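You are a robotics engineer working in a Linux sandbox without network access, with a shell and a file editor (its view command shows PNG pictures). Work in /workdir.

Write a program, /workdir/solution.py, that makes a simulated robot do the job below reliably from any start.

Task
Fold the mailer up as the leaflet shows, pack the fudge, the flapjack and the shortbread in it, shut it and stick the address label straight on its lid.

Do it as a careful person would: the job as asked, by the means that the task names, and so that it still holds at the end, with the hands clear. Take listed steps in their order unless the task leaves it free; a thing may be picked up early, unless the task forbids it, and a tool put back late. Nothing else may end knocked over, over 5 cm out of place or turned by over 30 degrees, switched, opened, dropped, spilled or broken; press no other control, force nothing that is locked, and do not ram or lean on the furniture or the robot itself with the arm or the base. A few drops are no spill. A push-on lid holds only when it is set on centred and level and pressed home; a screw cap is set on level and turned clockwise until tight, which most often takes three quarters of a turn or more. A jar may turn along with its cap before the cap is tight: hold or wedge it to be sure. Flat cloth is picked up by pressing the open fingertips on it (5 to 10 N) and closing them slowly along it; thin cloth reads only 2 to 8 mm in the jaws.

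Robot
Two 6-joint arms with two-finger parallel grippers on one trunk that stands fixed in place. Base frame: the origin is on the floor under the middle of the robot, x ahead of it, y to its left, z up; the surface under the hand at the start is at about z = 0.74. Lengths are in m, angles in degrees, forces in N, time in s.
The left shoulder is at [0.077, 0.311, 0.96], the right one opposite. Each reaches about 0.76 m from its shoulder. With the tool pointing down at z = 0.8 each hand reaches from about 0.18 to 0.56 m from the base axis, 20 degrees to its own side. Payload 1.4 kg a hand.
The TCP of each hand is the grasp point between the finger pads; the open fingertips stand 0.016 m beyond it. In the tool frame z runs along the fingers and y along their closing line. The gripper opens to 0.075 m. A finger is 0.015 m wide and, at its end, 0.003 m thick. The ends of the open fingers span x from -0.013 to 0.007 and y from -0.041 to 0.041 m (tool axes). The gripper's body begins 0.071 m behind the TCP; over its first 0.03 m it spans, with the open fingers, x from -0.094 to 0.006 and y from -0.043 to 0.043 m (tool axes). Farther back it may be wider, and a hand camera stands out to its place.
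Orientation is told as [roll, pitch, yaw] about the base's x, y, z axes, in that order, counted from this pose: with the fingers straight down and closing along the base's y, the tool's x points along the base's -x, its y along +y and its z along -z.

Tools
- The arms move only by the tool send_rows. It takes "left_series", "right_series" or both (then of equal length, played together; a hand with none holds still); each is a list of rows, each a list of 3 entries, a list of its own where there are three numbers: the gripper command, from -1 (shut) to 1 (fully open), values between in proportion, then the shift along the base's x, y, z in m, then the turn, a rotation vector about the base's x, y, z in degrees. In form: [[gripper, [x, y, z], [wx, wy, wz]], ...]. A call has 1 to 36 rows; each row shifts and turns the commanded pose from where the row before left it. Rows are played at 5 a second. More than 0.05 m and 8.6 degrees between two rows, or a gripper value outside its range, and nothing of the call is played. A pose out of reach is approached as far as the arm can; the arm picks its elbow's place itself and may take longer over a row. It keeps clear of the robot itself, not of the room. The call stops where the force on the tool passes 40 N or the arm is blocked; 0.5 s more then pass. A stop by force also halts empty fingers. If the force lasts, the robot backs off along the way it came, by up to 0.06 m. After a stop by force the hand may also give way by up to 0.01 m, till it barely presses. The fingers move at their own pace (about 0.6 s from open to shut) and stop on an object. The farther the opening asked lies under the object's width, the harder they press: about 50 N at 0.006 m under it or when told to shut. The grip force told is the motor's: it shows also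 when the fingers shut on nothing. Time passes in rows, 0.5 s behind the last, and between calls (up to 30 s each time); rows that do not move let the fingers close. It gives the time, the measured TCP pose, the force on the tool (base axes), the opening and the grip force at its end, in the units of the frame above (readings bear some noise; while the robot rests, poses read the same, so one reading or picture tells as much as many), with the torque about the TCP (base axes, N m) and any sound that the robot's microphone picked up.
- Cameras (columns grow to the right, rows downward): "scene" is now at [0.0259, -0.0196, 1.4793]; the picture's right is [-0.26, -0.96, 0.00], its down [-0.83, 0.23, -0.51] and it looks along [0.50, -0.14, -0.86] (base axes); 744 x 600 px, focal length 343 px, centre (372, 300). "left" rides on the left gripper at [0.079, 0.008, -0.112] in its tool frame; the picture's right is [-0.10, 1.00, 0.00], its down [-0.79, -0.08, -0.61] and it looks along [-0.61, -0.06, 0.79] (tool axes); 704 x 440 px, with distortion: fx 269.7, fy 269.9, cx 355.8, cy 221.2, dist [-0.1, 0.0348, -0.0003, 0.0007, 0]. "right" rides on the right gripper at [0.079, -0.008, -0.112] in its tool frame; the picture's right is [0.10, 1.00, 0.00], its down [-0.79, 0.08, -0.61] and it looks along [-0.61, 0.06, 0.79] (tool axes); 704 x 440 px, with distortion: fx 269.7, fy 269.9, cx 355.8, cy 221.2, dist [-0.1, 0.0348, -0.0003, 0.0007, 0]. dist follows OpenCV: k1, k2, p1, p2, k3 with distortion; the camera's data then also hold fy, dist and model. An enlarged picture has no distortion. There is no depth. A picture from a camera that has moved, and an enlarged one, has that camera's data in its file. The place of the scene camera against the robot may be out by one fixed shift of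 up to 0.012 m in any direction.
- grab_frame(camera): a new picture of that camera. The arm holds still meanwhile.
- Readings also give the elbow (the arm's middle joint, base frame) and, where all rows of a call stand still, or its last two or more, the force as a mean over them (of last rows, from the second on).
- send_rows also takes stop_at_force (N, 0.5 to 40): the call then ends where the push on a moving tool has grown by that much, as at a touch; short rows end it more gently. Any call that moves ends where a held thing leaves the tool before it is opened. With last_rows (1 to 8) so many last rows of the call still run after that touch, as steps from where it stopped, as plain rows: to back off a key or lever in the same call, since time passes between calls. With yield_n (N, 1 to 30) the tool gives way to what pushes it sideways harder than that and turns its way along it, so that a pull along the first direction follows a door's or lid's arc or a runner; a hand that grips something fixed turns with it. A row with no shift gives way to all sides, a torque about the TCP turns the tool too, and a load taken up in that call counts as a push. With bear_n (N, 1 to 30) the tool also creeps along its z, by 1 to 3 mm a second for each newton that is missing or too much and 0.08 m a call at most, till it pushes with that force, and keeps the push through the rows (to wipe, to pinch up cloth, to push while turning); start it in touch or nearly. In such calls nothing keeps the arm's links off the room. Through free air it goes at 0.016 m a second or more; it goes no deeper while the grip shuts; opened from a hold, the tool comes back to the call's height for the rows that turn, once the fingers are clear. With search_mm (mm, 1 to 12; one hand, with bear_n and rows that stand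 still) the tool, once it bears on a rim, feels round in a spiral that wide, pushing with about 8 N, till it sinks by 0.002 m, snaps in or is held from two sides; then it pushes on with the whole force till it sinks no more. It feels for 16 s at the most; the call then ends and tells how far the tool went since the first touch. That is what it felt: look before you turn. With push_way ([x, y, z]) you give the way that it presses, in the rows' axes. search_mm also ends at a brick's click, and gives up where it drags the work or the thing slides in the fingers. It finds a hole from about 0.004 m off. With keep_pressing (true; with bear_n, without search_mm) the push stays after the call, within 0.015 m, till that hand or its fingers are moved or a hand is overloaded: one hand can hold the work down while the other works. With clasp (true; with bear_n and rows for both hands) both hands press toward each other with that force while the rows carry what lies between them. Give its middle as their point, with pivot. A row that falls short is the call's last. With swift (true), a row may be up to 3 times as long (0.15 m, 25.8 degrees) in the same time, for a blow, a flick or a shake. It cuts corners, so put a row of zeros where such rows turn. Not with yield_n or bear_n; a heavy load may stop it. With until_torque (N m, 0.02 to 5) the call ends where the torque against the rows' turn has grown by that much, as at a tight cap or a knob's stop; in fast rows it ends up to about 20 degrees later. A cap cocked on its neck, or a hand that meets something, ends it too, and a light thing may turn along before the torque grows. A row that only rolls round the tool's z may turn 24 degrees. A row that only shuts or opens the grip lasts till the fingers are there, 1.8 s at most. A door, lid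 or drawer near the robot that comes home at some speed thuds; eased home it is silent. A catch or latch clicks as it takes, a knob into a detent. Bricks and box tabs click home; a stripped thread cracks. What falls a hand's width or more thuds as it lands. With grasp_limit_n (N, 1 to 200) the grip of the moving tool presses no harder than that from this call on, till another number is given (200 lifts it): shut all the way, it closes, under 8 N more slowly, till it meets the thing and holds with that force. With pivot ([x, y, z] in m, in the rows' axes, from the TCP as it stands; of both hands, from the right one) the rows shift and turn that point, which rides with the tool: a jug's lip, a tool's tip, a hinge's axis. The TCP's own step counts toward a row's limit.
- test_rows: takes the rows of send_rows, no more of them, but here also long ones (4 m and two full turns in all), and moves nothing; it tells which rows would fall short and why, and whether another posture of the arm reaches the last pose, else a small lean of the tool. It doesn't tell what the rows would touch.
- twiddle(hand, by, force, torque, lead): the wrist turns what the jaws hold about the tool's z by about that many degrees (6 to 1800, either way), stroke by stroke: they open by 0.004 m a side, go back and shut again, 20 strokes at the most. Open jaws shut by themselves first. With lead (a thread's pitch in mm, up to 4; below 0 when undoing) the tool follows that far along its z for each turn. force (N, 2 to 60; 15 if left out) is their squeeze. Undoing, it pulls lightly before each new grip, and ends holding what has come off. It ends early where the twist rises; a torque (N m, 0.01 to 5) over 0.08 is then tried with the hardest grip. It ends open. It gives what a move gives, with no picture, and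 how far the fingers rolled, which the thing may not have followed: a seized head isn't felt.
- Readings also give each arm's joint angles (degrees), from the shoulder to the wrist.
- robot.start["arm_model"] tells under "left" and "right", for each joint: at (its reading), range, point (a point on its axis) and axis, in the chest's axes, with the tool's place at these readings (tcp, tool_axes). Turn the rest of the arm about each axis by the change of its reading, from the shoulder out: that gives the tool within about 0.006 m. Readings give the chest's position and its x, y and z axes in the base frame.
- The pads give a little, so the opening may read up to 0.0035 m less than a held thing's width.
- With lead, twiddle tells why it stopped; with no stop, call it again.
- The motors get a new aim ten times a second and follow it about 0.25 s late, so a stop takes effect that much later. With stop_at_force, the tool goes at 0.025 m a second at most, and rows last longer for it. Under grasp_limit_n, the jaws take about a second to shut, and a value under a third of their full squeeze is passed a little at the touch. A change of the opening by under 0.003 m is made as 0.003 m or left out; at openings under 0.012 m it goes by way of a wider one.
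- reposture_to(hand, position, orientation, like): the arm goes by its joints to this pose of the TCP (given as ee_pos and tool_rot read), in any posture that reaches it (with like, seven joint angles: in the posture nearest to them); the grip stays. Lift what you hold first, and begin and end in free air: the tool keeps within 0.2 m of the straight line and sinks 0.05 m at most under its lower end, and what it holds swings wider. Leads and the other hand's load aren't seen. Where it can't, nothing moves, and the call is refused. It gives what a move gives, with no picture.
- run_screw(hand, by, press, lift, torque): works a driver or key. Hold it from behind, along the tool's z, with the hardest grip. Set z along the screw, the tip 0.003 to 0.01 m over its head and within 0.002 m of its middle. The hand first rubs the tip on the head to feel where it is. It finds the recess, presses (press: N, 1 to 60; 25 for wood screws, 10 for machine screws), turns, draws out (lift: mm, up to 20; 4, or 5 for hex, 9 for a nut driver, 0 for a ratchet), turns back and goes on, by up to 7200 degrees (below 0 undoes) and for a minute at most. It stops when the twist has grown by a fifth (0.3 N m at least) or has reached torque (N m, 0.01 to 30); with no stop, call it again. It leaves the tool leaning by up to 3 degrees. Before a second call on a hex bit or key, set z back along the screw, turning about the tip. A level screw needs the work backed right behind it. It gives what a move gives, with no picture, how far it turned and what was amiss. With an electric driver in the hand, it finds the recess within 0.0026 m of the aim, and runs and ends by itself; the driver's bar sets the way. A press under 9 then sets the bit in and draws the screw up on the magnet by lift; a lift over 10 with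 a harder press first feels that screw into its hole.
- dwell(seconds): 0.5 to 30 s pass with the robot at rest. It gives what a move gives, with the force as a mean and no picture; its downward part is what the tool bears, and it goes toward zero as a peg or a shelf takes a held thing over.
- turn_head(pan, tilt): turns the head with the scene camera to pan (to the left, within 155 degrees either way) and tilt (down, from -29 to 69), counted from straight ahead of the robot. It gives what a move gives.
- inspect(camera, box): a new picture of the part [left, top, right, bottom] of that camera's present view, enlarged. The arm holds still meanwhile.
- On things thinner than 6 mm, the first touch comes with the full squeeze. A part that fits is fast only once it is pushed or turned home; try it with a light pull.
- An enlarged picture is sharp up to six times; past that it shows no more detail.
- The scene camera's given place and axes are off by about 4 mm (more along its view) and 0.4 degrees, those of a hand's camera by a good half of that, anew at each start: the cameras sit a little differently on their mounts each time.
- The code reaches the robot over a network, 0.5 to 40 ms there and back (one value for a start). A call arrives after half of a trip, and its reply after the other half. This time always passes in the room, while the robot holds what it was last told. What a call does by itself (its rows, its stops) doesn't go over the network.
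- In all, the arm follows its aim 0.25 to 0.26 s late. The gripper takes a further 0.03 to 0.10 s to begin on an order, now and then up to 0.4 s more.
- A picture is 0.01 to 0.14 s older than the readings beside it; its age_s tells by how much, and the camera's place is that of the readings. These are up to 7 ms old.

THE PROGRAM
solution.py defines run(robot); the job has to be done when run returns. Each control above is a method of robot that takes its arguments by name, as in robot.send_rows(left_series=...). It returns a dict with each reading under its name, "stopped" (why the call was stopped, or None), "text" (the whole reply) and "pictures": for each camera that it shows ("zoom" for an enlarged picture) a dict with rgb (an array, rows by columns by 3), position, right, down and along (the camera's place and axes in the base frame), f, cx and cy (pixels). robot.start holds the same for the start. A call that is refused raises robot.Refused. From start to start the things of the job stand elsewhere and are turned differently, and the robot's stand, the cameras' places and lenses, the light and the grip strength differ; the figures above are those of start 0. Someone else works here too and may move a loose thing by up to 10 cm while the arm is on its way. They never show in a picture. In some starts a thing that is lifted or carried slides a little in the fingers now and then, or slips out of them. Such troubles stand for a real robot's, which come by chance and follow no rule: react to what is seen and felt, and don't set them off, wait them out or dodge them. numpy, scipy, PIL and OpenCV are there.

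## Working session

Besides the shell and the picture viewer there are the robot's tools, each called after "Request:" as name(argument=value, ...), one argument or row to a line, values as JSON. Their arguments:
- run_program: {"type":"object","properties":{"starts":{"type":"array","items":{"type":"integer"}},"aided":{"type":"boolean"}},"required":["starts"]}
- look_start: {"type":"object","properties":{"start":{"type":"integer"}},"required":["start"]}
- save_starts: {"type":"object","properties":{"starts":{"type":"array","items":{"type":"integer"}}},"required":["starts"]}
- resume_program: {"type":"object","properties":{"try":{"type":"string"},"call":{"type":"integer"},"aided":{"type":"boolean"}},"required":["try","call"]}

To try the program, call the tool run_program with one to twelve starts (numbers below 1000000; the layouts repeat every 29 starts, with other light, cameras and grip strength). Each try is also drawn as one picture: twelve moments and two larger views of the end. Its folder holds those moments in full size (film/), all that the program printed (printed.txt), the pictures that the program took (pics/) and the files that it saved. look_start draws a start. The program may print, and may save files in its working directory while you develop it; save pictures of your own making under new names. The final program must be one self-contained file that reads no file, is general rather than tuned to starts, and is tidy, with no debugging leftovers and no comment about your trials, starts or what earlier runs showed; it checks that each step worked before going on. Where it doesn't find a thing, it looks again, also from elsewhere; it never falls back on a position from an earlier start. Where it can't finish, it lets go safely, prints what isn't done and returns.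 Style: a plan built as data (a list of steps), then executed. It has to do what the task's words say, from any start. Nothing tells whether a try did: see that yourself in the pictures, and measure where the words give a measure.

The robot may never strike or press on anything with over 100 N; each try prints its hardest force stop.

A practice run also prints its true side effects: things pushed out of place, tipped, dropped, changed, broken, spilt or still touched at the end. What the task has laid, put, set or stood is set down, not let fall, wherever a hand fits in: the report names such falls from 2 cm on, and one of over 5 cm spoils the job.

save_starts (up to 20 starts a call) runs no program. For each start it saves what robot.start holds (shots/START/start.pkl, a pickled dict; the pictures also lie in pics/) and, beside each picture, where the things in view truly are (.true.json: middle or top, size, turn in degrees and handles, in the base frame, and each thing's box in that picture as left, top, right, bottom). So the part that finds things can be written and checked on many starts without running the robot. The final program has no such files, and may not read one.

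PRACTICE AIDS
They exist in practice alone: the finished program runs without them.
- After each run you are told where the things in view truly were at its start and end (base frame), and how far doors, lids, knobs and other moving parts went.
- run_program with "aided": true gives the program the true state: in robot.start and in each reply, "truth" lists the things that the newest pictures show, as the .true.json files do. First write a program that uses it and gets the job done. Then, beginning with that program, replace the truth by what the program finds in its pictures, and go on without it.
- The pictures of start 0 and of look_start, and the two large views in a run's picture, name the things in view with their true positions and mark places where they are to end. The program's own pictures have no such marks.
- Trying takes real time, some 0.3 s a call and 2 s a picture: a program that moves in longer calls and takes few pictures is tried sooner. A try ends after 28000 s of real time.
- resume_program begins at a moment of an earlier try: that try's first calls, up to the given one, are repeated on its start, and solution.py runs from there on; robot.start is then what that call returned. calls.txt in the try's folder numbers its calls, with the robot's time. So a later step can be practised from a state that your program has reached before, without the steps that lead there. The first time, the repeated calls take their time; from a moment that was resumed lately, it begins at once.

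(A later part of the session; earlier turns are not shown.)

```bash
cd /workdir; cat src/d_job.py; cat e.py; cat mk
```

```text
WORK_X = 368
WALL = 68.7


def finger(hand, width):
    """The tip of the finger that faces the lid, when the hand stands over the front wall with its camera outward."""
    return V(-2, -SIDE[hand] * (width / 2 + 1.5), 16)


class Job(Rig):
    def survey(self):
        self.park()
        self.take(self.robot.turn_head(pan=0, tilt=60))
        self.find_blank(ez=10, wx=.4, wy=.4)
        self.calibrate()
        self.park()
        self.find_blank()

    def square_up(self, y=None):
        """Drags the flat mailer, under two fingertips, to where both hands reach it."""
        goal = dict(x=WORK_X, y=self.box['y'] if y is None else y, yaw=-90)
        hand = 'left' if self.box['y'] + goal['y'] > 0 else 'right'
        s = SIDE[hand]
        on = Aim(V(s * 40, max(-60, 300 - min(self.box['x'], WORK_X)), CARD), axes(-Z, s * X), OPEN)
        there = self.frame.into(Frame(dict(FLAT, **goal)).out(on))
        drag = 5 * unit(there.point - on.point) * min(1, norm(there.point - on.point) / 10)
        self.move({hand: [on.moved(70 * Z), on.moved(15 * Z)]})
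        self.move({hand: [on, on._replace(force=-7 * Z), on._replace(force=-14 * Z)]}, step=10, rest=1)
        self.move({hand: [on._replace(force=drag - 14 * Z), there._replace(force=drag - 14 * Z)]}, step=12, turn=3, rest=1)
        self.move({hand: [there._replace(force=-14 * Z), there._replace(force=-7 * Z), there, there.moved(15 * Z), there.moved(80 * Z)]})
        self.park(hand)
        self.find_blank()

    def raise_front(self, hand='right'):
        """Pinches the front wall from its crease to its edge and tips it up, stroke by stroke."""
        s = SIDE[hand]
        upright = axes(-Z, s * X)

        def pinch(tilt, width, press=12, jaws=None):
            return Aim(V(s * 50, FRONT + 2.3, CARD), spin(X, -tilt) @ upright, width if jaws is None else jaws, finger(hand, width), -press * Z)

        self.move({hand: [pinch(-2, OPEN, 0).moved(70 * Z), pinch(-2, OPEN, 0).moved(14 * Z)]})
        self.settle(hand)
        self.move({hand: [pinch(-2, OPEN, 0), pinch(-2, OPEN, 7), pinch(-2, OPEN)]}, step=7, rest=1)
        angle = 0
        for _ in range(2):
            self.move({hand: [pinch(-2, WALL * cos(angle) + 1, jaws=0)]}, rest=4, grasp_limit_n=9)
            self.peek(hand)
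            span = self.arm[hand].width
            self.arm[hand].aim = self.arm[hand].aim._replace(width=0)
            self.move({hand: [pinch(50, span, jaws=0)]}, turn=5, rest=1)
            self.peek(hand)
            self.move({hand: [pinch(35, span, jaws=0), pinch(35, OPEN), pinch(35, OPEN), pinch(-2, OPEN)]})
            self.peek(hand)
            angle += 29
        self.move({hand: [pinch(0, w) for w in np.linspace(OPEN, CARD, 10)]}, rest=3, grasp_limit_n=25)
        self.peek(hand)
        self.move({hand: [pinch(0, CARD, 3, 0), pinch(20, CARD, 3, 0)]}, turn=5, rest=1)
        self.peek(hand)
        self.move({hand: [pinch(0, CARD, 3, 0), pinch(0, CARD, 0, 30), pinch(0, CARD, 0, 30), pinch(0, CARD, 0, 30).moved(100 * Z)]})
        self.park(hand)
        self.box['front'] = 88.
        self.look(front=20, fearL=5, fearR=5)

    def grip_front(self, hand, x=70, z=10, lean=32):
        """Sets one fingertip in the front crease and closes the other on the wall, which stands it upright."""
        s = SIDE[hand]
        R = spin(X, -3) @ spin(Y, s * lean) @ axes(-Z, s * X)

        def pinch(width, gap=0):
            return Aim(V(s * x, FRONT + 3 + gap, z), R, width, finger(hand, max(width, CARD)))

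        wide = min(WALL * cos(self.box['front']) + 22, OPEN)
        self.move({hand: [pinch(wide, 5).moved((130 - z) * Z), pinch(wide, 5).moved((80 - z) * Z)]})
        self.move({hand: [pinch(wide, 5)] + [pinch(width) for width in np.arange(wide - 12, 4, -7)] + [pinch(0)]}, step=25, rest=2, grasp_limit_n=200)
        if not 1 < self.arm[hand].width < 5:
            raise Trouble('the front wall is not in the jaws')
        self.box['front'] = 93.
        self.attach(hand, 'front')
        self.box['front'] = 90.
        self.move({hand: [self.carry(hand)]})

    def slide(self, hand, **place):
        """Draws the mailer over the table by the wall in that hand."""
        start, end = self.carry(hand), self.carry(hand, **place)
        self.move({hand: [start.moved(8 * Z), end.moved(8 * Z), end]}, step=25, turn=4, rest=1)
        self.box.update(place)
        self.shift((self.now(hand).point - self.aim(hand).point) * V(1, 1, 0))

    def fold_back(self, hand='right'):
        """Pins the back wall to the table, and swings the base over it by the front wall."""
        other, s = OTHER[hand], SIDE[hand]
        self.grip_front(hand, lean=25)
        self.slide(hand, x=308)

        def swing(up, wall, across, along):
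            force = across * V(0, sin(up), cos(up)) + along * V(0, cos(up), -sin(up))
            return self.carry(hand, pitch=-up, front=wall - up).moved(2 * BACK * V(0, 1 - cos(up), sin(up)), force=force)

        pin = Aim(V(-s * 70, BACK + 56, CARD), spin(X, -12) @ spin(Y, -s * 25) @ axes(-Z, -s * X))
        self.move({other: [pin.moved(90 * Z), pin.moved(15 * Z)]})
        self.move({other: [pin, pin._replace(force=-14 * Z)]}, step=8, rest=1)
        self.move({hand: [swing(up, 90 + up / 8, 2 + up / 30, 1) for up in (15, 30, 45, 60, 75, 93)]}, step=20, rest=1)
        self.insist(hand, Y)
        across = self.aim(hand).force[1]
        self.move({hand: [swing(93, 101, across, 12)]}, rest=1)
        self.peek()
        self.move({other: [pin, pin.moved(V(-s * 20, 10, 30)), pin.moved(V(-s * 120, 10, 130))]})
        self.move({hand: [swing(up, 102, across, along) for up, along in ((102, 10), (115, 7), (128, 5), (140, 5))]}, step=20, rest=1)
        self.wait(10)
        self.move({hand: [swing(up, 90 + up / 12, across, along) for up, across, along in ((125, 2.5, 3), (105, 1.5, 3), (85, 0, 2), (60, 0, 0), (40, 0, 0), (20, 0, 0), (0, 0, 0))]}, step=20, rest=1)
        self.box.update(back=65.)
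        self.slide(hand, x=WORK_X)
        self.park(other)
        self.look(back=6, lid=3, front=3, bearL=5, bearR=5)

    def let_go(self, hand, back=100):
        """Opens the jaws and draws them off along the fingers."""
        free = self.aim(hand)._replace(width=30, force=np.zeros(3))
        self.move({hand: [free]}, rest=1)
        self.move({hand: [free.moved(-back * free.R[:, 2])]})
        self.grips.pop(hand, None)

    def set_back(self, hand='left'):
        """Bends the back wall nearly flat onto the base by its ear, so that it stays upright afterwards."""
        s, other = SIDE[hand], OTHER[hand]
        ear = 'bear' + 'LR'[s > 0]
        grip = Aim(V(s * 130, BACK + 44, CARD / 2), axes(V(-s * cos(55), -sin(55), 0), Y))

        def bend(wall, kink=0, force=0):
            return self.on(ear, grip, back=wall, **{ear: -kink}).about(TIP - 20 * Z)._replace(force=-force * Z)

        self.slide(other, x=375, yaw=-90)
        astride = bend(self.box['back'] + 7)._replace(width=40)
        self.move({hand: [astride.moved(V(s * 90, 0, 70)), astride.moved(-45 * astride.R[:, 2])]})
        self.settle(hand)
        self.move({hand: [astride, astride._replace(width=0)]}, step=15, rest=1, grasp_limit_n=200)
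        self.let_go(other)
        self.park(other)
        arc = (80, 0, 4), (100, 0, 6), (120, 0, 8), (138, 14, 12), (147, 34, 16), (155, 54, 19)
        self.move({hand: [bend(*each) for each in arc]}, turn=5, rest=1)
        self.peek()
        self.insist(hand, -Z, 2, 6)
        self.wait(5)
        self.wait(5)
        self.peek()
        self.move({hand: [bend(wall, kink, force / 2) for wall, kink, force in arc[-2:1:-1]] + [bend(105), bend(90)]}, turn=5, rest=1)
        self.peek()
        self.let_go(hand, 60)
        self.box.update(back=90., front=40., bearR=-25.)
        self.look(back=6, lid=3, front=15, bearL=5, bearR=8)

    def fold_ear(self, hand, wall):
        """Pushes an ear well past square with the shut fingers."""
        s, toward = SIDE[hand], 1 if wall == 'front' else -1
        name = wall[0] + 'ear' + 'LR'[s > 0]

        def push(angle, off=5, force=0):
            face = self.on(name, Aim(V(s * 140, -toward * (BACK + 32), -off), np.eye(3), force=force * Z), **{name: angle})
            if wall == 'front':
                return face._replace(R=spin(Y, s * 38) @ axes(-Z, s * X))
            return face._replace(R=spin(Z, -s * .4 * angle) @ spin(Y, s * 42) @ axes(-Z, -Y))

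        first = int(min(self.box[name], 0))
        start = push(first, 22)
        self.move({hand: [start.moved(V(s * 70, 0, 90)), start.moved(V(s * 30, 0, 30)), start]})
        self.move({hand: [push(angle, force=.5 + angle / 100) for angle in np.linspace(first, 144 if wall == 'back' else 134, 13)]}, rest=1)
        self.wait(4)
        self.move({hand: [push(angle, off) for angle, off in ((130, 5), (110, 8), (90, 14), (80, 24))]})
        self.move({hand: [self.aim(hand).moved(V(s * 50, -30 * (wall == 'back'), 70))]})
        self.box[name] = 80.

    def draw_back_up(self, hand):
        """Draws the back wall upright by its folded ear."""
        grip = Aim(V(SIDE[hand] * 97, BACK + 31, 33), axes(V(0, -cos(46), -sin(46)), Z))
        astride = self.on('back', grip, back=78).moved(SIDE[hand] * 4 * X, width=42)
        self.move({hand: [astride.moved(-70 * astride.R[:, 2]), astride]})
        self.move({hand: [self.on('back', grip, back=78)]}, rest=2, grasp_limit_n=200)
        self.move({hand: [self.on('back', grip, back=angle) for angle in (84, 96)]}, turn=4, rest=2)
        self.move({hand: [self.on('back', grip, back=88)]})
        self.let_go(hand, 70)

    def roll_side(self, hand):
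        """Lifts a side wall, rolls it over the ears and squeezes its tabs into the slots."""
        s, other = SIDE[hand], OTHER[hand]

        def tip(x, z, lean, width=0, push=(0, 0), y=-20):
            R = spin(X, 15) @ spin(Y, s * lean) @ axes(-Z, -Y)
            return Aim(V(s * x, y, z), R, width, V(-2, np.sign(R[0, 1]) * -s * (width / 2 + 1.5), 16), V(-s * push[0], 0, push[1]))

        self.move({other: [self.carry(other, roll=-s * 10).moved((98 * sin(10) + 2) * Z)], hand: [tip(266, 90, 40)]})
        self.move({hand: [tip(259, 20, 40), tip(225, 16, 42)]}, step=20)
        self.peek()
        self.move({hand: [tip(217, 52, 48)], other: [self.carry(other)]}, step=15)

        def astride(z, width, inward, down, lean=0):
            aim = tip(101, z, lean, width, (inward, -down))
            return aim._replace(at=aim.at * V(1, -1, 1) + np.sign(aim.at[1]) * 1.5 * Y)

        def braced(force):
            return [self.carry(other)._replace(force=s * force * X)]

        self.move({hand: [tip(185, 80, 48, 20, (1, 1)), tip(140, 98, 40, 50, (2.5, .5)), tip(92, 108, 25, 70, (4, 0)),
                          tip(68, 100, 18, 70, (5, -3)), tip(52, 84, 14, 66, (5, -6)), tip(50, 68, 12, 62, (4, -7))], other: braced(2)}, step=12, rest=1)
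        self.peek()
        self.move({hand: [astride(54, 46, 8, 8, 8), astride(42, 40, 8, 10, 3)], other: braced(4)}, step=6, rest=1)
        self.peek()
        self.move({hand: [astride(28, 32, 8, 10, 2), astride(24, 20, 8, 7, 2)]}, step=6, rest=1)
        self.peek()
        shut = astride(27, 9, 0, 0)._replace(width=0)
        self.move({hand: [shut], other: braced(0)}, rest=4, grasp_limit_n=200)
        self.peek()
        self.move({hand: [shut]}, rest=3, grasp_limit_n=12)
        for force in (8, 16, 22, 28):
            self.move({hand: [shut._replace(force=-force * Z)]}, rest=2)
        self.move({hand: [shut]}, grasp_limit_n=200)
        self.let_go(hand, 70)
        self.seat(hand)

    def seat(self, hand):
        """Presses on the rolled wall's ridge till its tabs click into the slots."""
        s, side = SIDE[hand], 'LR'[SIDE[hand] > 0]
        ridge = Aim(V(s * 93, -12, 71), axes(-Z, s * X), 40)
        self.move({hand: [ridge.moved(V(s * 10, -10, 28)), ridge.moved(12 * Z)]})
        self.move({hand: [ridge._replace(force=-force * Z) for force in (0, 7, 14, 21)]}, step=8, rest=3)
        self.move({hand: [ridge, ridge.moved(V(s * 10, -10, 40))]})
        self.box.update({name + side: 90. for name in ('fear', 'bear', 'outer', 'top', 'inner')})

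    def change_hands(self, hand, **place):
        """Passes the front wall to this hand, which takes it clear of the finished side."""
        self.let_go(OTHER[hand])
        self.park()
        self.box['front'] = 82.
        self.look(front=5, back=5)
        self.grip_front(hand, 50, 40, 40)
        self.slide(hand, **place)

    # ------------------------------------------------------------ packing
    def stand_aside(self, hand):
        self.move({hand: [Aim(V(SIDE[hand] * 500, 210, 230), axes(-Z, V(SIDE[hand], -1, 0)))]}, ROOM)

    def locate(self, name):
        """The middle of a sweet and the way of its long side, from the scene camera."""
        wide = find_sweet(self.scene(), name, V(440, 270), 330, TABLE + BOARD)
        close = wide and find_sweet(self.zoom(wide[0], 130), name, wide[0], 90, TABLE + BOARD)
        if not close:
            raise Trouble(f'the {name} is not to be seen')
        return close[:2]

    def pinch_for(self, middle, way):
        """An aim astride a sweet that leans along it, as it must to fit in the mailer later; None if it is out of reach."""
        way = way * np.sign(way[1])
        for lean in (0, 4, -4, 8, -8):
            for end in (1, -1):
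                R = spin(way, -lean) @ axes(-Z * cos(30) - end * way * sin(30), end * way)
                aim = self.frame.into(Aim(middle, R, 72))
                if self.reaches('left', aim) and self.reaches('left', aim.moved(70 * Z)):
                    return aim

    def pick(self, name):
        hand = 'left'
        middle, way = self.locate(name)
        for _ in range(3):
            grip = self.pinch_for(middle, way)
            self.move({hand: [grip.moved(130 * Z), grip.moved(65 * Z)]}, rest=1)
            seen = find_sweet(self.hand_view(hand), name, middle, 170, TABLE + BOARD)
            log('   seen', seen, middle, way)
            if not seen:
                raise Trouble(f'the {name} is not under the hand')
            moved = norm(seen[0] - middle) > 12 or abs(seen[1] @ way) < cos(10)
            middle, way = seen[:2]
            if not moved:
                break
        grip = self.pinch_for(middle, way)
        self.move({hand: [grip.moved(25 * Z)]})
        self.settle(hand)
        self.move({hand: [grip, grip.moved(-16 * Z)]}, step=10, rest=1)
        floor = self.now(hand).point[2]
        grip = grip.moved((floor + 5 - grip.point[2]) * Z)
        self.move({hand: [grip.moved(4 * Z), grip]})
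        self.move({hand: [grip._replace(width=0)]}, rest=3, grasp_limit_n=GRIP)
        self.grips[hand] = self.now(hand).point[2] - floor
        self.move({hand: [grip.moved(120 * Z, width=0)]})

    def put(self, x, drop=0):
        hand = 'left'
        inside = Aim(V(x, 3, CARD + self.grips.pop(hand) + drop), axes(V(0, sin(30), -cos(30)), -Y))
        self.move({hand: [inside.moved(V(-190 - x, -30, 120)), inside.moved(V(0, -10, 105)), inside.moved(80 * Z)]})
        self.settle(hand)
        self.peek(hand)
        self.move({hand: [inside.moved(25 * Z), inside.moved(-2 * Z)]}, step=15, rest=1)
        self.move({hand: [inside._replace(width=54)]}, rest=2)
        self.move({hand: [inside.moved(25 * Z, width=54)]}, step=12)

    def spread(self):
        hand = 'left'
        inside = Aim(V(0, 3, 8), axes(V(0, sin(30), -cos(30)), -Y))
        self.move({hand: [inside.moved(25 * Z)]}, rest=2)
        self.settle(hand)
        self.move({hand: [inside]}, step=10, rest=1, grasp_limit_n=200)
        self.move({hand: [inside._replace(width=width) for width in (12, 22, 32, 40, 46)]}, rest=1)
        self.move({hand: [inside.moved(25 * Z, width=44)]}, step=12)

    def leave_box(self):
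        above = self.aim('left')
        self.move({'left': [above.moved(V(0, -10, 70)), above.moved(V(-190, -30, 100))]})
        self.stand_aside('left')
GRIP=12
def main(g):
    g.stand_aside('left')
    for k,name in enumerate(TINTS):
        g.pick(name); g.put((-32,32,0)[k],(0,0,3)[k])
        if k==1: g.spread()
        g.leave_box(); g.look()
        g.save('pack%d'%k)
#!/usr/bin/env python3
"""mk [RUN STATE]: builds the development solution.py, optionally from a saved state"""
import os,sys,glob,base64,pickle
st=None
if len(sys.argv)>2:
    d=glob.glob(f'/workdir/runs/{sys.argv[1]}*/state_{sys.argv[2]}.pkl')[0]; b=open(d,'rb').read(); st=base64.b64encode(b).decode(); print('resume',d.split('/')[3],pickle.loads(b)[0])
open('/workdir/solution.py','w').write(''.join(open('/workdir/'+f).read() for f in('src/a_arm.py','src/b_vis.py','src/c_rig.py','src/d_job.py','src/dev.py',os.environ.get('E','e.py')))+'\nSTATE=%r\n'%st)
```

```bash
cd /workdir; cat src/b_vis.py
```

```text
# ---------------------------------------------------------------- the mailer's shape
CARD = 3.0
TABLE = 740.0
FRONT, BACK = -61.3, 61.3


def mirrored(half):
    return half + [(-x, y) for x, y in reversed(half)]


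def blank_panels():
    """name: (parent, hinge point, direction from the hinge outward, outline), all as the blank lies flat."""
    notch = [(10 * cos(a), -130 + 10 * sin(a)) for a in (0, 30, 60, 80)]
    corner = [(62.3 + 20 * cos(a), 292 + 20 * sin(a)) for a in (0, 30, 60, 90)]
    panels = {
        'base': (None, (0, 0), (0, 1), mirrored([(98.3, -61.3), (98.3, 61.3)])),
        'front': ('base', (0, -61.3), (0, -1), mirrored([(95, -61.3), (95, -130)] + notch)),
        'back': ('base', (0, 61.3), (0, 1), mirrored([(95, 61.3), (95, 131)])),
        'lid': ('back', (0, 131), (0, 1), mirrored([(86.8, 131), (86.8, 249.4)])),
        'flap': ('lid', (0, 249.4), (0, 1), mirrored([(82.3, 249.4)] + corner)),
    }
    ear = [(95, 128.5), (130.6, 124.5), (152.9, 112), (152.9, 67), (149.4, 63.5), (95, 63.5)]
    wing = [(86.8, 242.5), (146.8, 221), (146.8, 183.5), (134, 165), (121.6, 149.3), (106.7, 138), (94.3, 134), (86.8, 134)]
    for side, s in (('R', 1), ('L', -1)):
        for name, parent, x, outline in (
                ('fear', 'front', 95, [(u, -v) for u, v in ear]), ('bear', 'back', 95, ear), ('wing', 'lid', 86.8, wing),
                ('outer', 'base', 98.3, [(98.3, -62.5), (167.3, -62.5), (167.3, 62.5), (98.3, 62.5)]),
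                ('top', 'outer' + side, 167.3, [(167.3, -61), (174.2, -61), (174.2, 61), (167.3, 61)]),
                ('inner', 'top' + side, 174.2, [(174.2, -58.8), (241.5, -55.8), (241.5, 55.8), (174.2, 58.8)])):
            panels[name + side] = (parent, (s * x, 0), (s, 0), [(s * u, v) for u, v in outline])
    return panels


PANELS = blank_panels()
NAMES = list(PANELS)
FLAT = dict.fromkeys(NAMES[1:] + ['z', 'roll', 'pitch'], 0.)
SLOTS = [[(sx * x, sy * y) for x, y in ((89.4, 19.6), (94.3, 19.6), (94.3, 44.9), (89.4, 44.9))] for sx in (1, -1) for sy in (1, -1)]


def panel_masks():
    masks = np.zeros((len(NAMES), 700, 700), np.uint8)
    for mask, name in zip(masks, NAMES):
        cv2.fillPoly(mask, [np.int32((np.array(PANELS[name][3]) + 350) * 16)], 1, shift=4)
    return masks


MASKS = panel_masks()


def edge_samples(step=7.0):
    """Points on the cut edges and creases: panel, place on the flat blank, outward normal, and the crease's child panel (-1: cut)."""
    rows = []
    for k, name in enumerate(NAMES):
        for hole, outline in enumerate([PANELS[name][3]] + (SLOTS if name == 'base' else [])):
            outline = np.array(outline, float)
            sense = np.sign(cv2.contourArea(np.float32(outline), True)) * (-1 if hole else 1)
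            for a, b in zip(outline, np.roll(outline, -1, 0)):
                length = np.linalg.norm(b - a)
                normal = sense * V(b[1] - a[1], a[0] - b[0]) / length
                count = max(1, round(length / step))
                for u in (np.arange(count) + .5) / count:
                    p = a + u * (b - a)
                    x, y = np.int32(np.round(p + normal * 1.5 + 350))
                    joined = [j for j in np.flatnonzero(MASKS[:, y, x]) if j != k and not hole
                              and (PANELS[NAMES[j]][0] == name or PANELS[name][0] == NAMES[j])]
                    rows.append((k, *p, *normal, max(joined[0], k) if joined else -1))
    rows = np.array(rows)
    zero = np.zeros((len(rows), 1))
    return rows[:, 0].astype(int), np.c_[rows[:, 1:3], zero], np.c_[rows[:, 3:5], zero], rows[:, 5].astype(int)


EDGE_PANEL, EDGE_POINT, EDGE_NORMAL, EDGE_CREASE = edge_samples()


def place_panels(box):
    """Rotation and shift of every panel in the base frame. A box is its place, its roll, its pitch on the front crease and its crease angles."""
    turn, pitch = spin(Z, box['yaw']) @ spin(Y, box['roll']), spin(X, box['pitch'])
    Rs, ts = [turn @ pitch], [V(box['x'], box['y'], TABLE + box['z']) + turn @ (Z * CARD / 2 + (Y - pitch @ Y) * FRONT)]
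    for name in NAMES[1:]:
        parent, (hx, hy), (ox, oy), _ = PANELS[name]
        j, hinge, fold = NAMES.index(parent), V(hx, hy, 0), spin((oy, -ox, 0), box[name])
        Rs.append(Rs[j] @ fold)
        ts.append(ts[j] + Rs[j] @ (hinge - fold @ hinge))
    return np.array(Rs), np.array(ts)


def first_hit(Rs, ts, eye, rays):
    """Distance along each ray to the nearest panel, and that panel."""
    e = np.einsum('kji,kj->ki', Rs, eye - ts)[:, None]
    d = np.einsum('kji,nj->kni', Rs, rays)
    far = -e[..., 2] / np.where(abs(d[..., 2]) < 1e-6, 1e-6, d[..., 2])
    xy = np.clip(np.round(e[..., :2] + far[..., None] * d[..., :2] + 350), 0, 699).astype(int)
    far[(far < 0) | (MASKS[np.arange(len(Rs))[:, None], xy[..., 1], xy[..., 0]] == 0)] = np.inf
    return far.min(0), far.argmin(0)


# ---------------------------------------------------------------- pictures
class View:
    """A picture with its camera; lengths in mm."""

    def __init__(self, pic):
        self.eye = np.array(pic['position']) * 1e3
        u, _, w = np.linalg.svd(np.array([pic['right'], pic['down'], pic['along']], float))
        self.R = u @ w
        self.f = V(pic['f'], pic.get('fy') or pic['f'])
        self.centre = V(pic['cx'], pic['cy']) - .5
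        self.dist = pic['dist'] if pic.get('dist') is not None else [0] * 5
        self.rgb = np.asarray(pic['rgb'])
        c = np.log(cv2.GaussianBlur(np.float32(self.rgb), (0, 0), .7) + 6)
        self.light, self.warm = c @ np.float32([.35, .5, .15]), c[..., 0] - c[..., 2]

    def project(self, points, shift=np.zeros(6)):
        d = (points - self.eye - shift[:3]) @ (self.R @ Rw(shift[3:]).T).T
        z = np.maximum(d[..., 2], 1)
        x, y = np.clip(d[..., 0] / z, -5, 5), np.clip(d[..., 1] / z, -5, 5)
        k1, k2, p1, p2, k3 = self.dist
        r2 = x * x + y * y
        s = 1 + r2 * (k1 + r2 * (k2 + r2 * k3))
        return np.stack([x * s + 2 * p1 * x * y + p2 * (r2 + 2 * x * x), y * s + p1 * (r2 + 2 * y * y) + 2 * p2 * x * y], -1) * self.f + self.centre

    def move(self, shift):
        self.eye, self.R = self.eye + shift[:3], self.R @ Rw(shift[3:]).T

    def inside(self, uv, margin=4):
        return (uv > margin).all(-1) & (uv < V(*self.rgb.shape[1::-1]) - margin - 1).all(-1)

    def sample(self, image, uv):
        uv = np.float32(uv).reshape(len(uv), -1, 2)
        return cv2.remap(image, uv[..., 0], uv[..., 1], cv2.INTER_LINEAR, borderMode=cv2.BORDER_REPLICATE)


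def visible_edges(view, box):
    """The edge samples that the view can see: index, place on the panel, and what sort of mark each makes."""
    Rs, ts = place_panels(box)
    R, t = Rs[EDGE_PANEL], ts[EDGE_PANEL]
    p = np.einsum('nij,nj->ni', R, EDGE_POINT) + t
    out = np.einsum('nij,nj->ni', R, EDGE_NORMAL)
    ray = p - view.eye
    far = np.linalg.norm(ray, axis=1)
    ray /= far[:, None]
    across = np.cross(np.cross(R[:, :, 2], out), ray)
    across *= (np.sign((across * out).sum(1)) / np.linalg.norm(across, axis=1).clip(1e-6))[:, None]
    bend = np.array([0] + [abs(box[n]) for n in NAMES[1:]] + [999])[EDGE_CREASE]
    front = np.sign(-(ray * R[:, :, 2]).sum(1))
    lift = np.where(bend == 999, np.sign((across * R[:, :, 2]).sum(1)), front) * CARD / 2
    inner_far, inner = first_hit(Rs, ts, view.eye, ray - across * (2 / far)[:, None])
    outer_far, _ = first_hit(Rs, ts, view.eye, ray + across * (4 / far)[:, None])
    good = (inner == EDGE_PANEL) & np.isfinite(inner_far) & (abs((ray * R[:, :, 2]).sum(1)) > .12) & view.inside(view.project(p))
    good &= (bend > 12) | (EDGE_CREASE == EDGE_PANEL)
    kind = np.where(bend <= 12, 2, np.isfinite(outer_far) * 1)
    return np.flatnonzero(good), (EDGE_POINT + lift[:, None] * Z)[good], across[good], kind[good]


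def edge_evidence(view, uv, normal, kind, reach):
    """How much each place along each sample's normal looks like that sample's edge."""
    steps = np.arange(-reach - 8, reach + 9)
    along = np.c_[-normal[:, 1], normal[:, 0]]
    grid = uv[:, None, None] + steps[:, None] * normal[:, None, None] + V(-3, -1.5, 0, 1.5, 3)[:, None, None] * along[:, None, None]
    light, warm = (view.sample(image, grid).reshape(grid.shape[:3]).mean(1) for image in (view.light, view.warm))

    def mean(profile, a, b):
        return sum(profile[:, 8 + k:len(steps) - 8 + k] for k in range(a, b + 1)) / (b - a + 1)

    def soft(x):
        return x * x / (1 + x * x)

    sharp = abs(mean(light, 1, 2) - mean(light, -2, -1) - .3 * (mean(light, 4, 5) - mean(light, -5, -4)))
    tint = mean(warm, 1, 4) - mean(warm, -4, -1)
    groove = np.minimum(mean(light, 5, 7), mean(light, -7, -5)) - mean(light, -1, 1)
    card = mean(warm, -6, -3)
    usual = np.median(card[:, reach][card[:, reach] > .25]) if (card[:, reach] > .25).any() else .5
    clear = (np.minimum(card, mean(warm, 5, 8)) > usual - .3) & (card < usual + .25)
    score = np.choose(kind[:, None], [.75 * soft(np.maximum(tint, 0) / .09) + .35 * soft(sharp / .08), .8 * soft(sharp / .07), .5 * soft(np.maximum(groove, 0) / .035)])
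    raw = np.choose(kind[:, None], [np.maximum(tint, 0) / .09 + .5 * sharp / .08, sharp / .07, groove])
    peak = np.ones_like(score, bool)
    peak[:, 1:-1] = (raw[:, 1:-1] >= raw[:, :-2]) & (raw[:, 1:-1] >= raw[:, 2:])
    peak[:, [0, -1]] = False
    a, b, c = np.roll(raw, 1, 1), raw, np.roll(raw, -1, 1)
    place = steps[8:-8] + np.clip(.5 * (a - c) / np.minimum(a - 2 * b + c, -1e-9), -.5, .5)
    return score * clear * peak, place, clear[:, reach]


CAMERA = ('ex', 'ey', 'ez', 'wx', 'wy', 'wz')


def fit(view, box, slack, widths=(10, 6, 3, 1.5, 1.2)):
    """Pulls the model onto the picture's edges. slack: how far each free number may be off. Gives the box, the camera's shift, the share of edges found and each number's doubt."""
    keys, sigma = list(slack), V(*slack.values())
    x = np.zeros(len(keys))

    def state(x):
        change = dict(zip(keys, x))
        return {k: v + change.get(k, 0) for k, v in box.items()}, V(*[change.get(k, 0) for k in CAMERA])

    def places(x, index, local):
        moved, shift = state(x)
        Rs, ts = place_panels(moved)
        return np.einsum('nij,nj->ni', Rs[EDGE_PANEL[index]], local) + ts[EDGE_PANEL[index]], shift

    for width in widths:
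        moved, shift = state(x)
        seen = copy.copy(view)
        seen.move(shift)
        index, local, across, kind = visible_edges(seen, moved)
        if len(index) < 10:
            return moved, shift, 0., dict(slack)
        p, _ = places(x, index, local)
        uv = seen.project(p)
        tangent = seen.project(p + np.cross(across, p - seen.eye) / 300) - uv
        normal = np.c_[-tangent[:, 1], tangent[:, 0]] / np.linalg.norm(tangent, axis=1).clip(1e-9)[:, None]
        normal *= np.sign(((seen.project(p + across) - uv) * normal).sum(1))[:, None]
        score, place, clear = edge_evidence(view, uv, normal, kind, int(3 * width) + 2)
        J = np.array([((view.project(*places(x + e * .1, index, local)) - uv) * normal).sum(1) / .1 for e in np.eye(len(x))]).T
        dx = np.zeros(len(x))
        for _ in range(8):
            w = score ** 2 * np.exp(-.5 * ((place - (J @ dx)[:, None]) / width) ** 2)
            total = w.sum(1)
            aim, trust = (w * place).sum(1) / (total + 1e-9), total / (total + .08)
            H = J.T @ (J * trust[:, None]) / (4 * width ** 2) + np.diag(sigma ** -2)
            dx = np.linalg.solve(H, J.T @ (trust * aim) / (4 * width ** 2) - x / sigma ** 2)
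        x += dx
    return (*state(x), trust[clear].sum() / max(clear.sum(), 30), dict(zip(keys, np.sqrt(np.diag(np.linalg.inv(H))))))


def plan_view(view, image, height, step=4):
    """The picture as seen from straight above, at that height: the image, and the base-frame place of each cell."""
    places = np.stack(np.meshgrid(np.arange(60, 900, step), np.arange(-700, 700, step), [height], indexing='ij'), -1)[:, :, 0].astype(float)
    uv = view.project(places)
    return np.where(view.inside(uv, 0), view.sample(image, uv), 0), places


def search_blank(view):
    """The place and turn at which the flat blank best covers the card-coloured part of the table."""
    warm, places = plan_view(view, view.warm, TABLE + CARD)
    wood = np.percentile(warm[(warm > .35) & (abs(places[..., 1]) < 450)], 70)
    card, table = (np.float32(np.exp(-((warm - level) / .12) ** 2)) for level in (wood - .27, wood))
    card, table = (cv2.copyMakeBorder(image, 90, 90, 90, 90, cv2.BORDER_CONSTANT) for image in (card, table))
    best = -np.inf, None
    for yaw in range(-141, -38, 3):
        shape = np.zeros((181, 181), np.float32)
        for *_, outline in PANELS.values():
            cv2.fillPoly(shape, [np.int32((np.array(outline) @ spin(Z, yaw)[:2, :2].T / 4 + 90)[:, ::-1] * 16)], 1, shift=4)
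        rim = cv2.dilate(shape, np.ones((13, 13))) - shape
        score = cv2.matchTemplate(card - table, shape - 1.5 * rim, cv2.TM_CCORR)
        cell = np.unravel_index(score.argmax(), score.shape)
        if score[cell] > best[0]:
            best = score[cell], dict(FLAT, x=places[cell][0], y=places[cell][1], yaw=float(yaw))
    return best[1]


# ---------------------------------------------------------------- the sweets
SWEET = V(90, 48, 16)
BOARD = 8.0
# For each carton, the mix of log red, green and blue that sets it off from wood, card and white, and by how much.
TINTS = {'fudge': (V(1, -2, 1), .45), 'flapjack': (V(-.7, 1.7, -1), .38), 'shortbread': (V(-1, .7, .3), .55)}


def hull_reach(points, directions):
    return (points @ directions.T).max(0)


def find_sweet(view, name, centre, radius, floor):
    """Looks round that centre for a carton that lies on that floor. Gives its middle, the way of its long side and the misfit of its outline."""
    steps = np.arange(-radius, radius, 1.5)
    places = np.stack(np.meshgrid(centre[0] + steps, centre[1] + steps, [floor + SWEET[2]], indexing='ij'), -1)[:, :, 0]
    uv, (mix, contrast) = view.project(places), TINTS[name]
    seen = view.inside(uv, 1) & ((places - view.eye) @ view.R[2] > 20)
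    rgb = cv2.GaussianBlur(view.sample(np.float32(view.rgb), uv), (0, 0), 1)
    tint = np.log(rgb + 6) @ mix
    wood = seen & (np.log(rgb[..., 0] + 6) - np.log(rgb[..., 2] + 6) > .3)
    if wood.sum() < 50:
        return None
    mask = np.uint8(seen & (tint - np.median(tint[wood]) > contrast * (.68 if name == 'shortbread' else .5)) & (rgb.max(-1) > 45))
    mask = cv2.morphologyEx(cv2.morphologyEx(mask, cv2.MORPH_OPEN, np.ones((2, 2))), cv2.MORPH_CLOSE, np.ones((5, 5)))
    directions = np.array([(cos(a), sin(a)) for a in range(0, 360, 10)])
    found = []
    for outline in cv2.findContours(mask, cv2.RETR_EXTERNAL, cv2.CHAIN_APPROX_NONE)[0]:
        if 2500 < cv2.contourArea(cv2.convexHull(outline)) * 1.5 ** 2 < 11000:
            points = places[outline[:, 0, 1], outline[:, 0, 0], :2]
            foot = (view.eye[:2] - points.mean(0)) * SWEET[2] / (view.eye[2] - floor)
            reach = hull_reach(points, directions) - np.maximum(directions @ foot, 0)
            A = np.c_[directions, np.ones(len(directions))]
            for yaw in range(180):
                rest = reach - abs(directions @ spin(Z, yaw)[:2, :2]) @ SWEET[:2] / 2
                x = np.linalg.lstsq(A, rest, rcond=None)[0]
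                found.append((np.hypot(np.std(rest - A @ x), (x[2] + 1.5) / 2), V(x[0], x[1], floor + SWEET[2] / 2), yaw))
    if found and min(each[0] for each in found) < 3.5:
        misfit, middle, yaw = min(found, key=lambda each: each[0])
        return middle, V(cos(yaw), sin(yaw), 0), misfit
```

```bash
cd /workdir; cat src/dev.py; echo ------; cat mock.py; echo -----; cat dry.py; echo ------; cat chk.py; echo -----; cat st.py; echo ----; cat t7.py; echo ---; cat lg
```

```text
import json, pickle, base64, traceback, time
np.set_printoptions(precision=1, suppress=True, linewidth=220)
LOG = open('log.txt', 'a')
def log(*a): print(*a, file=LOG, flush=True)
TN={'front':'front wall','back':'back wall','lid':'lid','flap':'tuck flap'}
for S_,s_ in(('R','right'),('L','left')):
    for a_,b_ in(('fear','front ear'),('bear','back ear'),('wing','lid wing'),('outer','outer wall'),('top','wall top'),('inner','inner wall')): TN[a_+S_]=s_+' '+b_
TR={'mailer '+v:k for k,v in TN.items()}
class Spy:
    def __init__(s, robot, n=0): s.r, s.n, s.start, s.Refused, s.T, s.last, s.said = robot, n, robot.start, robot.Refused, {}, None, ''
    def __getattr__(s, name):
        def call(**k):
            r = s.last = getattr(s.r, name)(**k); s.n += 1
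            s.seen = r.get('truth') or []
            for x in s.seen: s.T[x['name']] = x
            if 'clock' in r: s.clock = r['clock']
            if 'click' in r.get('text','') or 'thud' in r.get('text',''): log(s.n,'  SOUND',[l for l in r['text'].split('\n') if 'click' in l or 'thud' in l],[k for k in r if 'ound' in k or 'hear' in k])
            if r.get('stopped'): log(s.n, '  STOP', r['stopped'][:70])
            return r
        return call
    def truth(s):
        o = []
        for x in s.seen:
            if x['name'] == 'mailer': o.append('M(%d %d %d|%g t%g)' % (*(np.array(x['centre']) * 1e3 - [0, 0, 741]).round(), x['yaw'], x['tilt']))
            elif x['name'] in TINTS and 'mailer' in s.T:
                m = s.T['mailer']; v = (np.array(x['centre']) - m['centre']) * 1e3 @ spin(Z, m['yaw'])
                if norm(v) < 150: o.append('%s(%.0f %.0f %.0f|%.0f t%g)' % (x['name'][:3], *v, (x['yaw'] - m['yaw']) % 180 - 90, x.get('tilt', 0)))
            elif 'now' in x and abs(x['now']) > 1.5: o.append('%s=%.0f' % (TR.get(x['name'], x['name']), x['now']))
        d = {x['name']: x for x in s.seen}
        if 'mailer back wall' not in d and 'mailer lid' in d and 'mailer' in d and abs(d['mailer lid']['now']) < 8:
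            m = d['mailer']; v = (np.array(d['mailer lid']['centre']) - m['centre']) * 1e3
            o.append('back~%.0f' % atan(v[2], v @ spin(Z, m['yaw']) @ Y - BACK))
        return ' '.join(o)
def brief(b): return '(%.1f %.1f|%.1f) ' % (b['x'], b['y'], b['yaw']) + ' '.join('%s=%.0f' % (k, b[k]) for k in FLAT if abs(b[k]) > 1.5)
_fit = fit
def fit(view, box, slack, *a, **k):
    r = _fit(view, box, slack, *a, **k)
    if 'ex' not in slack: log('   fit', brief(r[0]), 'q%.2f' % r[2], ' '.join('%s~%.1f' % kv for kv in r[3].items() if kv[1] > 1.5))
    return r
class Dev(Job):
    quiet = False
    def move(s, paths, *a, **k):
        import sys
        f = sys._getframe(1); s.robot.r.tag = tag = '%s:%d' % (f.f_code.co_name, f.f_lineno)
        try: return Job.move(s, paths, *a, **k)
        finally:
            r = s.robot.last; M = s.frame.R if s.box else np.eye(3)
            extra = [l[:160] for l in r['text'].split('\n') if l and not l.startswith(('left_', 'right_', 'chest', 'head', 'stopped', 'clock', 'left joints', 'right joints'))]
            o = []
            for h in paths:
                a = s.arm[h]; m = -a.miss()
                o.append(f"{h[0]} {m[:3] @ M}{m[3:] @ M} F{(a.force @ M).round().astype(int)} w{a.width:.1f}/{r[h + '_grasp_force']:.0f}")
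                if LAG: o.append('lag%s' % np.round(arm_shape(h, *a.told)[0] - arm_shape(h, *a.read)[0], 2).tolist() + str(arm_shape(h, *a.read)[0].round().astype(int)))
            if tag.split(':')[0] not in ('park', 'calibrate') or extra or LAG: log(s.robot.n, '%.0fs' % r['clock'], tag, *o, *extra, s.robot.truth())
    def zoom(s, *a):
        v = Job.zoom(s, *a); log(s.robot.n, '  zoom', s.robot.truth()); return v
    def peek(s, cam='scene'):
        if cam == 'scene': s.zoom(s.frame.origin + s.frame.R @ V(0, 40, 40), 200)
        else: s.robot.grab_frame(camera=cam); log(s.robot.n, '  peek', s.robot.truth())
    def wait(s, t): Job.wait(s, t); log(s.robot.n, 'wait', t, s.robot.truth())
    def calibrate(s):
        Job.calibrate(s)
        log('cal', *[(a.offsets, a.mount) for a in s.arm.values()], s.scene_shift, brief(s.box))
    def save(s, name):
        d = {k: v for k, v in s.__dict__.items() if k not in ('robot', 'arm', 'overview')}
        d['arm'] = {h: dict(a.__dict__, aim=tuple(a.aim)) for h, a in s.arm.items()}
        d['grips'] = {h: (p, tuple(a)) for h, (p, a) in s.grips.items()}
        d['overview'] = {k: v for k, v in s.overview.items() if k != 'rgb'}
        pickle.dump((s.robot.n, d), open('state_%s.pkl' % name, 'wb')); log('== saved', name, 'at call', s.robot.n, '%.0fs' % s.robot.clock)
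    def load(s, blob):
        s.robot.n, d = pickle.loads(base64.b64decode(blob))
        for h, a in d.pop('arm').items(): s.arm[h].__dict__.update(a, aim=Aim(*a['aim']))
        s.__dict__.update(d); s.box = dict(FLAT, **s.box); s.grips = {h: (p, Aim(*a)) for h, (p, a) in s.grips.items()}; s.overview['rgb'] = np.zeros((600, 744, 3), np.uint8)
LAG = False
def run(robot):
    g = DEV(Spy(robot))
    try:
        if STATE: g.load(STATE)
        main(g)
    except Exception:
        import sys; e = sys.exc_info(); log('EXC', [(f.name, f.lineno) for f in traceback.extract_tb(e[2])], repr(e[1])); print(repr(e[1]))
DEV = Dev
------
"""mock.py [y0 ...]: dry run of solution.py without vision; prints limits that are near"""
import sys,pickle,json,os
os.makedirs('/tmp/mock',exist_ok=True); os.chdir('/tmp/mock')
exec(compile(open('/workdir/solution.py').read(),'solution.py','exec')); exec(open('/workdir/geo.py').read())
class Mock:
    class Refused(Exception): pass
    def __init__(s):
        s.start=pickle.load(open('/workdir/shots/0/start.pkl','rb')); s.st=dict(s.start); s.st['clock']=0; s.w={'left':75,'right':75}; s.seen={}
        s.P={h:Arm(h,s.st).read for h in SIDE}
    def send_rows(s,left_series=None,right_series=None,**k):
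        W={h:x for h,x in(('left',left_series),('right',right_series)) if x}; w=s.seen.setdefault(s.tag,{})
        def low(k,v,lim):
            if v<lim: w[k]=min(w.get(k,1e9),round(v))
        n=len(next(iter(W.values()))); s.st['clock']+=.5+.2*n
        for i in range(n):
            for h,rows in W.items():
                g,d,r=rows[i]; p,R=s.P[h]; p=p+np.array(d)*1e3; R=Rw(r)@R; s.P[h]=p,R; s.w[h]=wd=(g+1)*37.5
                j,m,_,_=arm_shape(h,p,R); low(h[0]+' reach',m,12); low(h[0]+' plate',plate(h,p,R,wd),8); low(h[0]+' table',table(h,p,R,wd),-25)
                for q in range(6): low(h[0]+' j%d'%(q+1),min(j[q]-JOINT_RANGE[q,0],JOINT_RANGE[q,1]-j[q]),3)
            low('gap',gap((*s.P['left'],s.w['left']),(*s.P['right'],s.w['right'])),18)
        for h in W: s.st[h+'_gripper_width']=max(s.w[h],2)/1e3
        s.st['text']=''; return dict(s.st)
    def dwell(s,**k): return dict(s.st)
    turn_head=dwell
class Dry(Dev):
    def move(s,paths,*a,**k):
        f=sys._getframe(1); s.robot.r.tag='%s:%d'%(f.f_code.co_name,f.f_lineno); Job.move(s,paths,*a,**k)
        for h,a in s.arm.items(): a.read=bent(h,a.aim.tcp(),a.aim.R,a.torques(a.aim)/GEARS)
    def look(s,guesses=({},),**k): s.box.update(guesses[len(guesses)//2]); return 1
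    def peek(s,*a): pass
    def save(s,*a): pass
    def survey(s): s.park(); s.box=dict(FLAT,x=WORK_X+10,y=Y0,yaw=-88)
    def find_blank(s): s.box.update(x=WORK_X,yaw=-90)
if os.path.exists('/workdir/dry.py'): exec(open('/workdir/dry.py').read())
for Y0 in [float(a) for a in sys.argv[1:]]+[None]*bool(STATE):
    m=Mock(); g=Dry(Spy(m))
    if STATE:
        g.load(STATE)
        if Y0 is not None:
            old=g.frame; g.box.update(x=WORK_X,y=Y0,yaw=-90)
            for h,a in g.arm.items():
                if norm(old.into(a.aim).point)<200: a.aim=g.frame.out(old.into(a.aim)); a.told=a.read=a.order(a.aim)
        for h,a in g.arm.items(): m.P[h]=a.told
    else: g.survey()
    main(g); print('y0',Y0,'%.0fs'%m.st['clock'])
    for k,w in m.seen.items():
        if w: print('  ',k,w)
-----
Dry.locate=lambda s,name:(V(335+87*list(TINTS).index(name),260,756),V(0,1,0))
Dry.hand_view=lambda s,*a:None
find_sweet=lambda v,name,c,*a:(c,V(0,1,0),0)
------
# static checks: exec after solution parts + geo.py
def hand_points(w):
    P=[];L=[]
    for s in(-1,1):
        for d in(0,5,10,20,30,40,55,72,87):
            xm=np.interp(d,[0,20,40,55,72,87],[-10,-24,-40,-58,-94,-94]); t=min(3+d*.287,25)
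            for x in np.linspace(xm,5,max(2,int((5-xm)/9)+1)):
                for y in(0,t): P.append((x,s*(w/2+y),16-d)); L.append('f%+d d%d'%(s,d))
    hw=max(43,w/2+32)
    for z in(-71,-86,-101):
        for x in np.linspace(-94,6,9):
            for y in np.linspace(-1,1,9)*(hw if z>-90 else 43): P.append((x,y,z)); L.append('body')
    return np.array(P,float),L
OUT={n:np.float32(PANELS[n][3]) for n in NAMES}
def panel_gap(pts,rad,box,skip=()):
    Rs,ts=place_panels(box); res={}
    for n,R,t in zip(NAMES,Rs,ts):
        if n in skip: continue
        q=(pts-t)@R; near=np.flatnonzero(abs(q[:,2])-rad<25)
        if not len(near): continue
        d=np.array([np.hypot(max(0,-cv2.pointPolygonTest(OUT[n],(float(a),float(b)),True)),max(0,abs(c)-1.5)) for a,b,c in q[near]])-rad[near]
        res[n]=(d.min(),near[d.argmin()])
    return res
def check(h,aim,box,frame=None,skip=(),lim=8,tips=12):
    a=(frame or Frame(box)).out(aim); p,R=a.tcp(),a.R
    P,L=hand_points(a.width); keep=P[:,2]<=16-tips; L=[l for l,k in zip(L,keep) if k]; P=p+P[keep]@R.T
    S=spheres(h,p,R,a.width); k=(LK>0)|(SP[:,3]<-100)
    pts=np.r_[P,S[k]]; rad=np.r_[np.zeros(len(P)),SP[k,4]]; L+=['cam' if l==0 and x>30 else 'link%d'%l for l,x in zip(LK[k],SP[k,1])]
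    o=['%s:%s %.0f'%(n,L[i],d) for n,(d,i) in panel_gap(pts,rad,box,skip).items() if d<lim]
    z=pts[:,2]-rad-740
    if z.min()<lim: o.append('table:%s %.0f'%(L[z.argmin()],z.min()))
    j,m,_,_=arm_shape(h,p,R); jm=np.minimum(j-JOINT_RANGE[:,0],JOINT_RANGE[:,1]-j)
    if m<15: o.append('REACH %.0f'%m)
    o+=['J%d %.0f'%(q+1,jm[q]) for q in range(6) if jm[q]<8]
    pl=plate(h,p,R,a.width)
    if pl<10: o.append('PLATE %.0f'%pl)
    return ', '.join(o) or 'ok'
def hgap(L,R_,box):
    F=Frame(box); a,b=F.out(L),F.out(R_); return gap((a.tcp(),a.R,a.width),(b.tcp(),b.R,b.width))
def B(x=368,y=-60,yaw=-90,**k): return dict(FLAT,x=x,y=y,yaw=yaw,**k)
def worst(h,aim,box,skip=(),fskip=(),frame=None,tips=12):
    """smallest margin of anything, and what it is"""
    a=(frame or Frame(box)).out(aim); p,R=a.tcp(),a.R
    P,L=hand_points(a.width); keep=P[:,2]<=16-tips; L=[l for l,k in zip(L,keep) if k]; P=p+P[keep]@R.T
    S=spheres(h,p,R,a.width); k=(LK>0)|(SP[:,3]<-100)
    pts=np.r_[P,S[k]]; rad=np.r_[np.zeros(len(P)),SP[k,4]]; L+=['cam' if l==0 and x>30 else 'link%d'%l for l,x in zip(LK[k],SP[k,1])]
    L=np.array(L); fin=np.array([l[0]=='f' and 'd87' not in l for l in L])
    o=[(d,n+':'+L[~fin][i]) for n,(d,i) in panel_gap(pts[~fin],rad[~fin],box,skip).items()]
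    o+=[(d,n+':'+L[fin][i]) for n,(d,i) in panel_gap(pts[fin],rad[fin],box,tuple(skip)+tuple(fskip)).items()]
    z=pts[:,2]-rad-740; o.append((z.min(),'table:'+L[z.argmin()]))
    j,m,_,_=arm_shape(h,p,R); jm=np.minimum(j-JOINT_RANGE[:,0],JOINT_RANGE[:,1]-j)
    o+=[(m/2,'reach'),(jm.min()*1.5,'J%d'%(jm.argmin()+1)),(plate(h,p,R,a.width),'plate')]
    return min(o)
-----
import os; os.chdir('/workdir')
for f in('src/a_arm.py','src/b_vis.py','src/c_rig.py','src/d_job.py','geo.py','chk.py'): exec(open(f).read())
np.set_printoptions(precision=1,suppress=True,linewidth=200)
----
exec(open('st.py').read())
DONE={k+s:90 for k in('outer','top','inner','fear','bear') for s in'LR'}
for sl,gu,gv in((10,78,36),(18,78,34),(4,78,38)):
  for x0 in(380,410):
    for y0 in(-110,-50,0):
        w=[]
        for lam,wg,wd,bk in((0,0,30,70),(0,0,30,0),(0,0,3,0),(0,33,3,0),(0,66,3,0),(0,98,3,0),(22,98,3,0),(45,98,3,0),(45,92,20,0),(45,92,20,50)):
            b=B(x=x0,y=y0,back=88,front=90,lid=lam+2,wingL=wg,wingR=wg,**DONE); F=Frame(b); A={}
            for h,s in SIDE.items():
                n='wing'+'LR'[s>0]
                a=F.into(Frame(b,n).out(Aim(V(s*(86.8+gv),131+gu,1.5),axes(V(-s*sin(sl),-cos(sl),0),-s*X),wd))); A[h]=a=a.moved(-bk*a.R[:,2])
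                m=worst(h,a,b,fskip=(n,)); w.append((m[0],h[0],lam,wg,m[1]))
            w.append((hgap(A['left'],A['right'],b)-10,'-',lam,wg,'gap'))
        w.sort(); print(sl,x0,y0,*['%3.0f %s %d/%d %-14s'%x for x in w[:4]])
---
#!/bin/bash
# lg [n] [width] [run]: log of the newest run
d=$(ls -d /workdir/runs/$3* | tail -1); echo $d; tail -${1:-200} $d/log.txt | sed -E 's/(fear[LR]|bear[LR]|outer[LR]|top[LR]|inner[LR]|front|back)=(87|88|89|90|91|92|93) ?//g; s/\[ +/[/g; s/  +/ /g' | grep -v -E '^[0-9]+ (zoom|wait [0-9]+) (M\([^)]*\))? *$|SOUND' | cut -c1-${2:-210}; ls $d/pics | grep png | sed 's/.png//' | tr '\n' ' '
```

```bash
cd /workdir; ls runs | tail -5; ls runs/048*/ runs/048*/pics | head -80; ls pics | head -50
```

```text
044_start11
045_start11
046_start11
047_start11
048_start11
runs/048_start11/:
calls.txt
film
film.png
log.txt
pics
printed.txt
solution.py
state_pack0.pkl
state_pack1.pkl
state_pack2.pkl

runs/048_start11/pics:
230_zoom.json
230_zoom.png
232_scene.json
232_scene.png
233_zoom.json
233_zoom.png
235_left.json
235_left.png
247_left.json
247_left.png
253_zoom.json
253_zoom.png
254_scene.json
254_scene.png
255_zoom.json
255_zoom.png
257_left.json
257_left.png
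271_left.json
271_left.png
283_zoom.json
283_zoom.png
284_scene.json
284_scene.png
285_zoom.json
285_zoom.png
287_left.json
287_left.png
298_left.json
298_left.png
305_zoom.json
305_zoom.png
all.png
leaf.png
m.png
r.png
```

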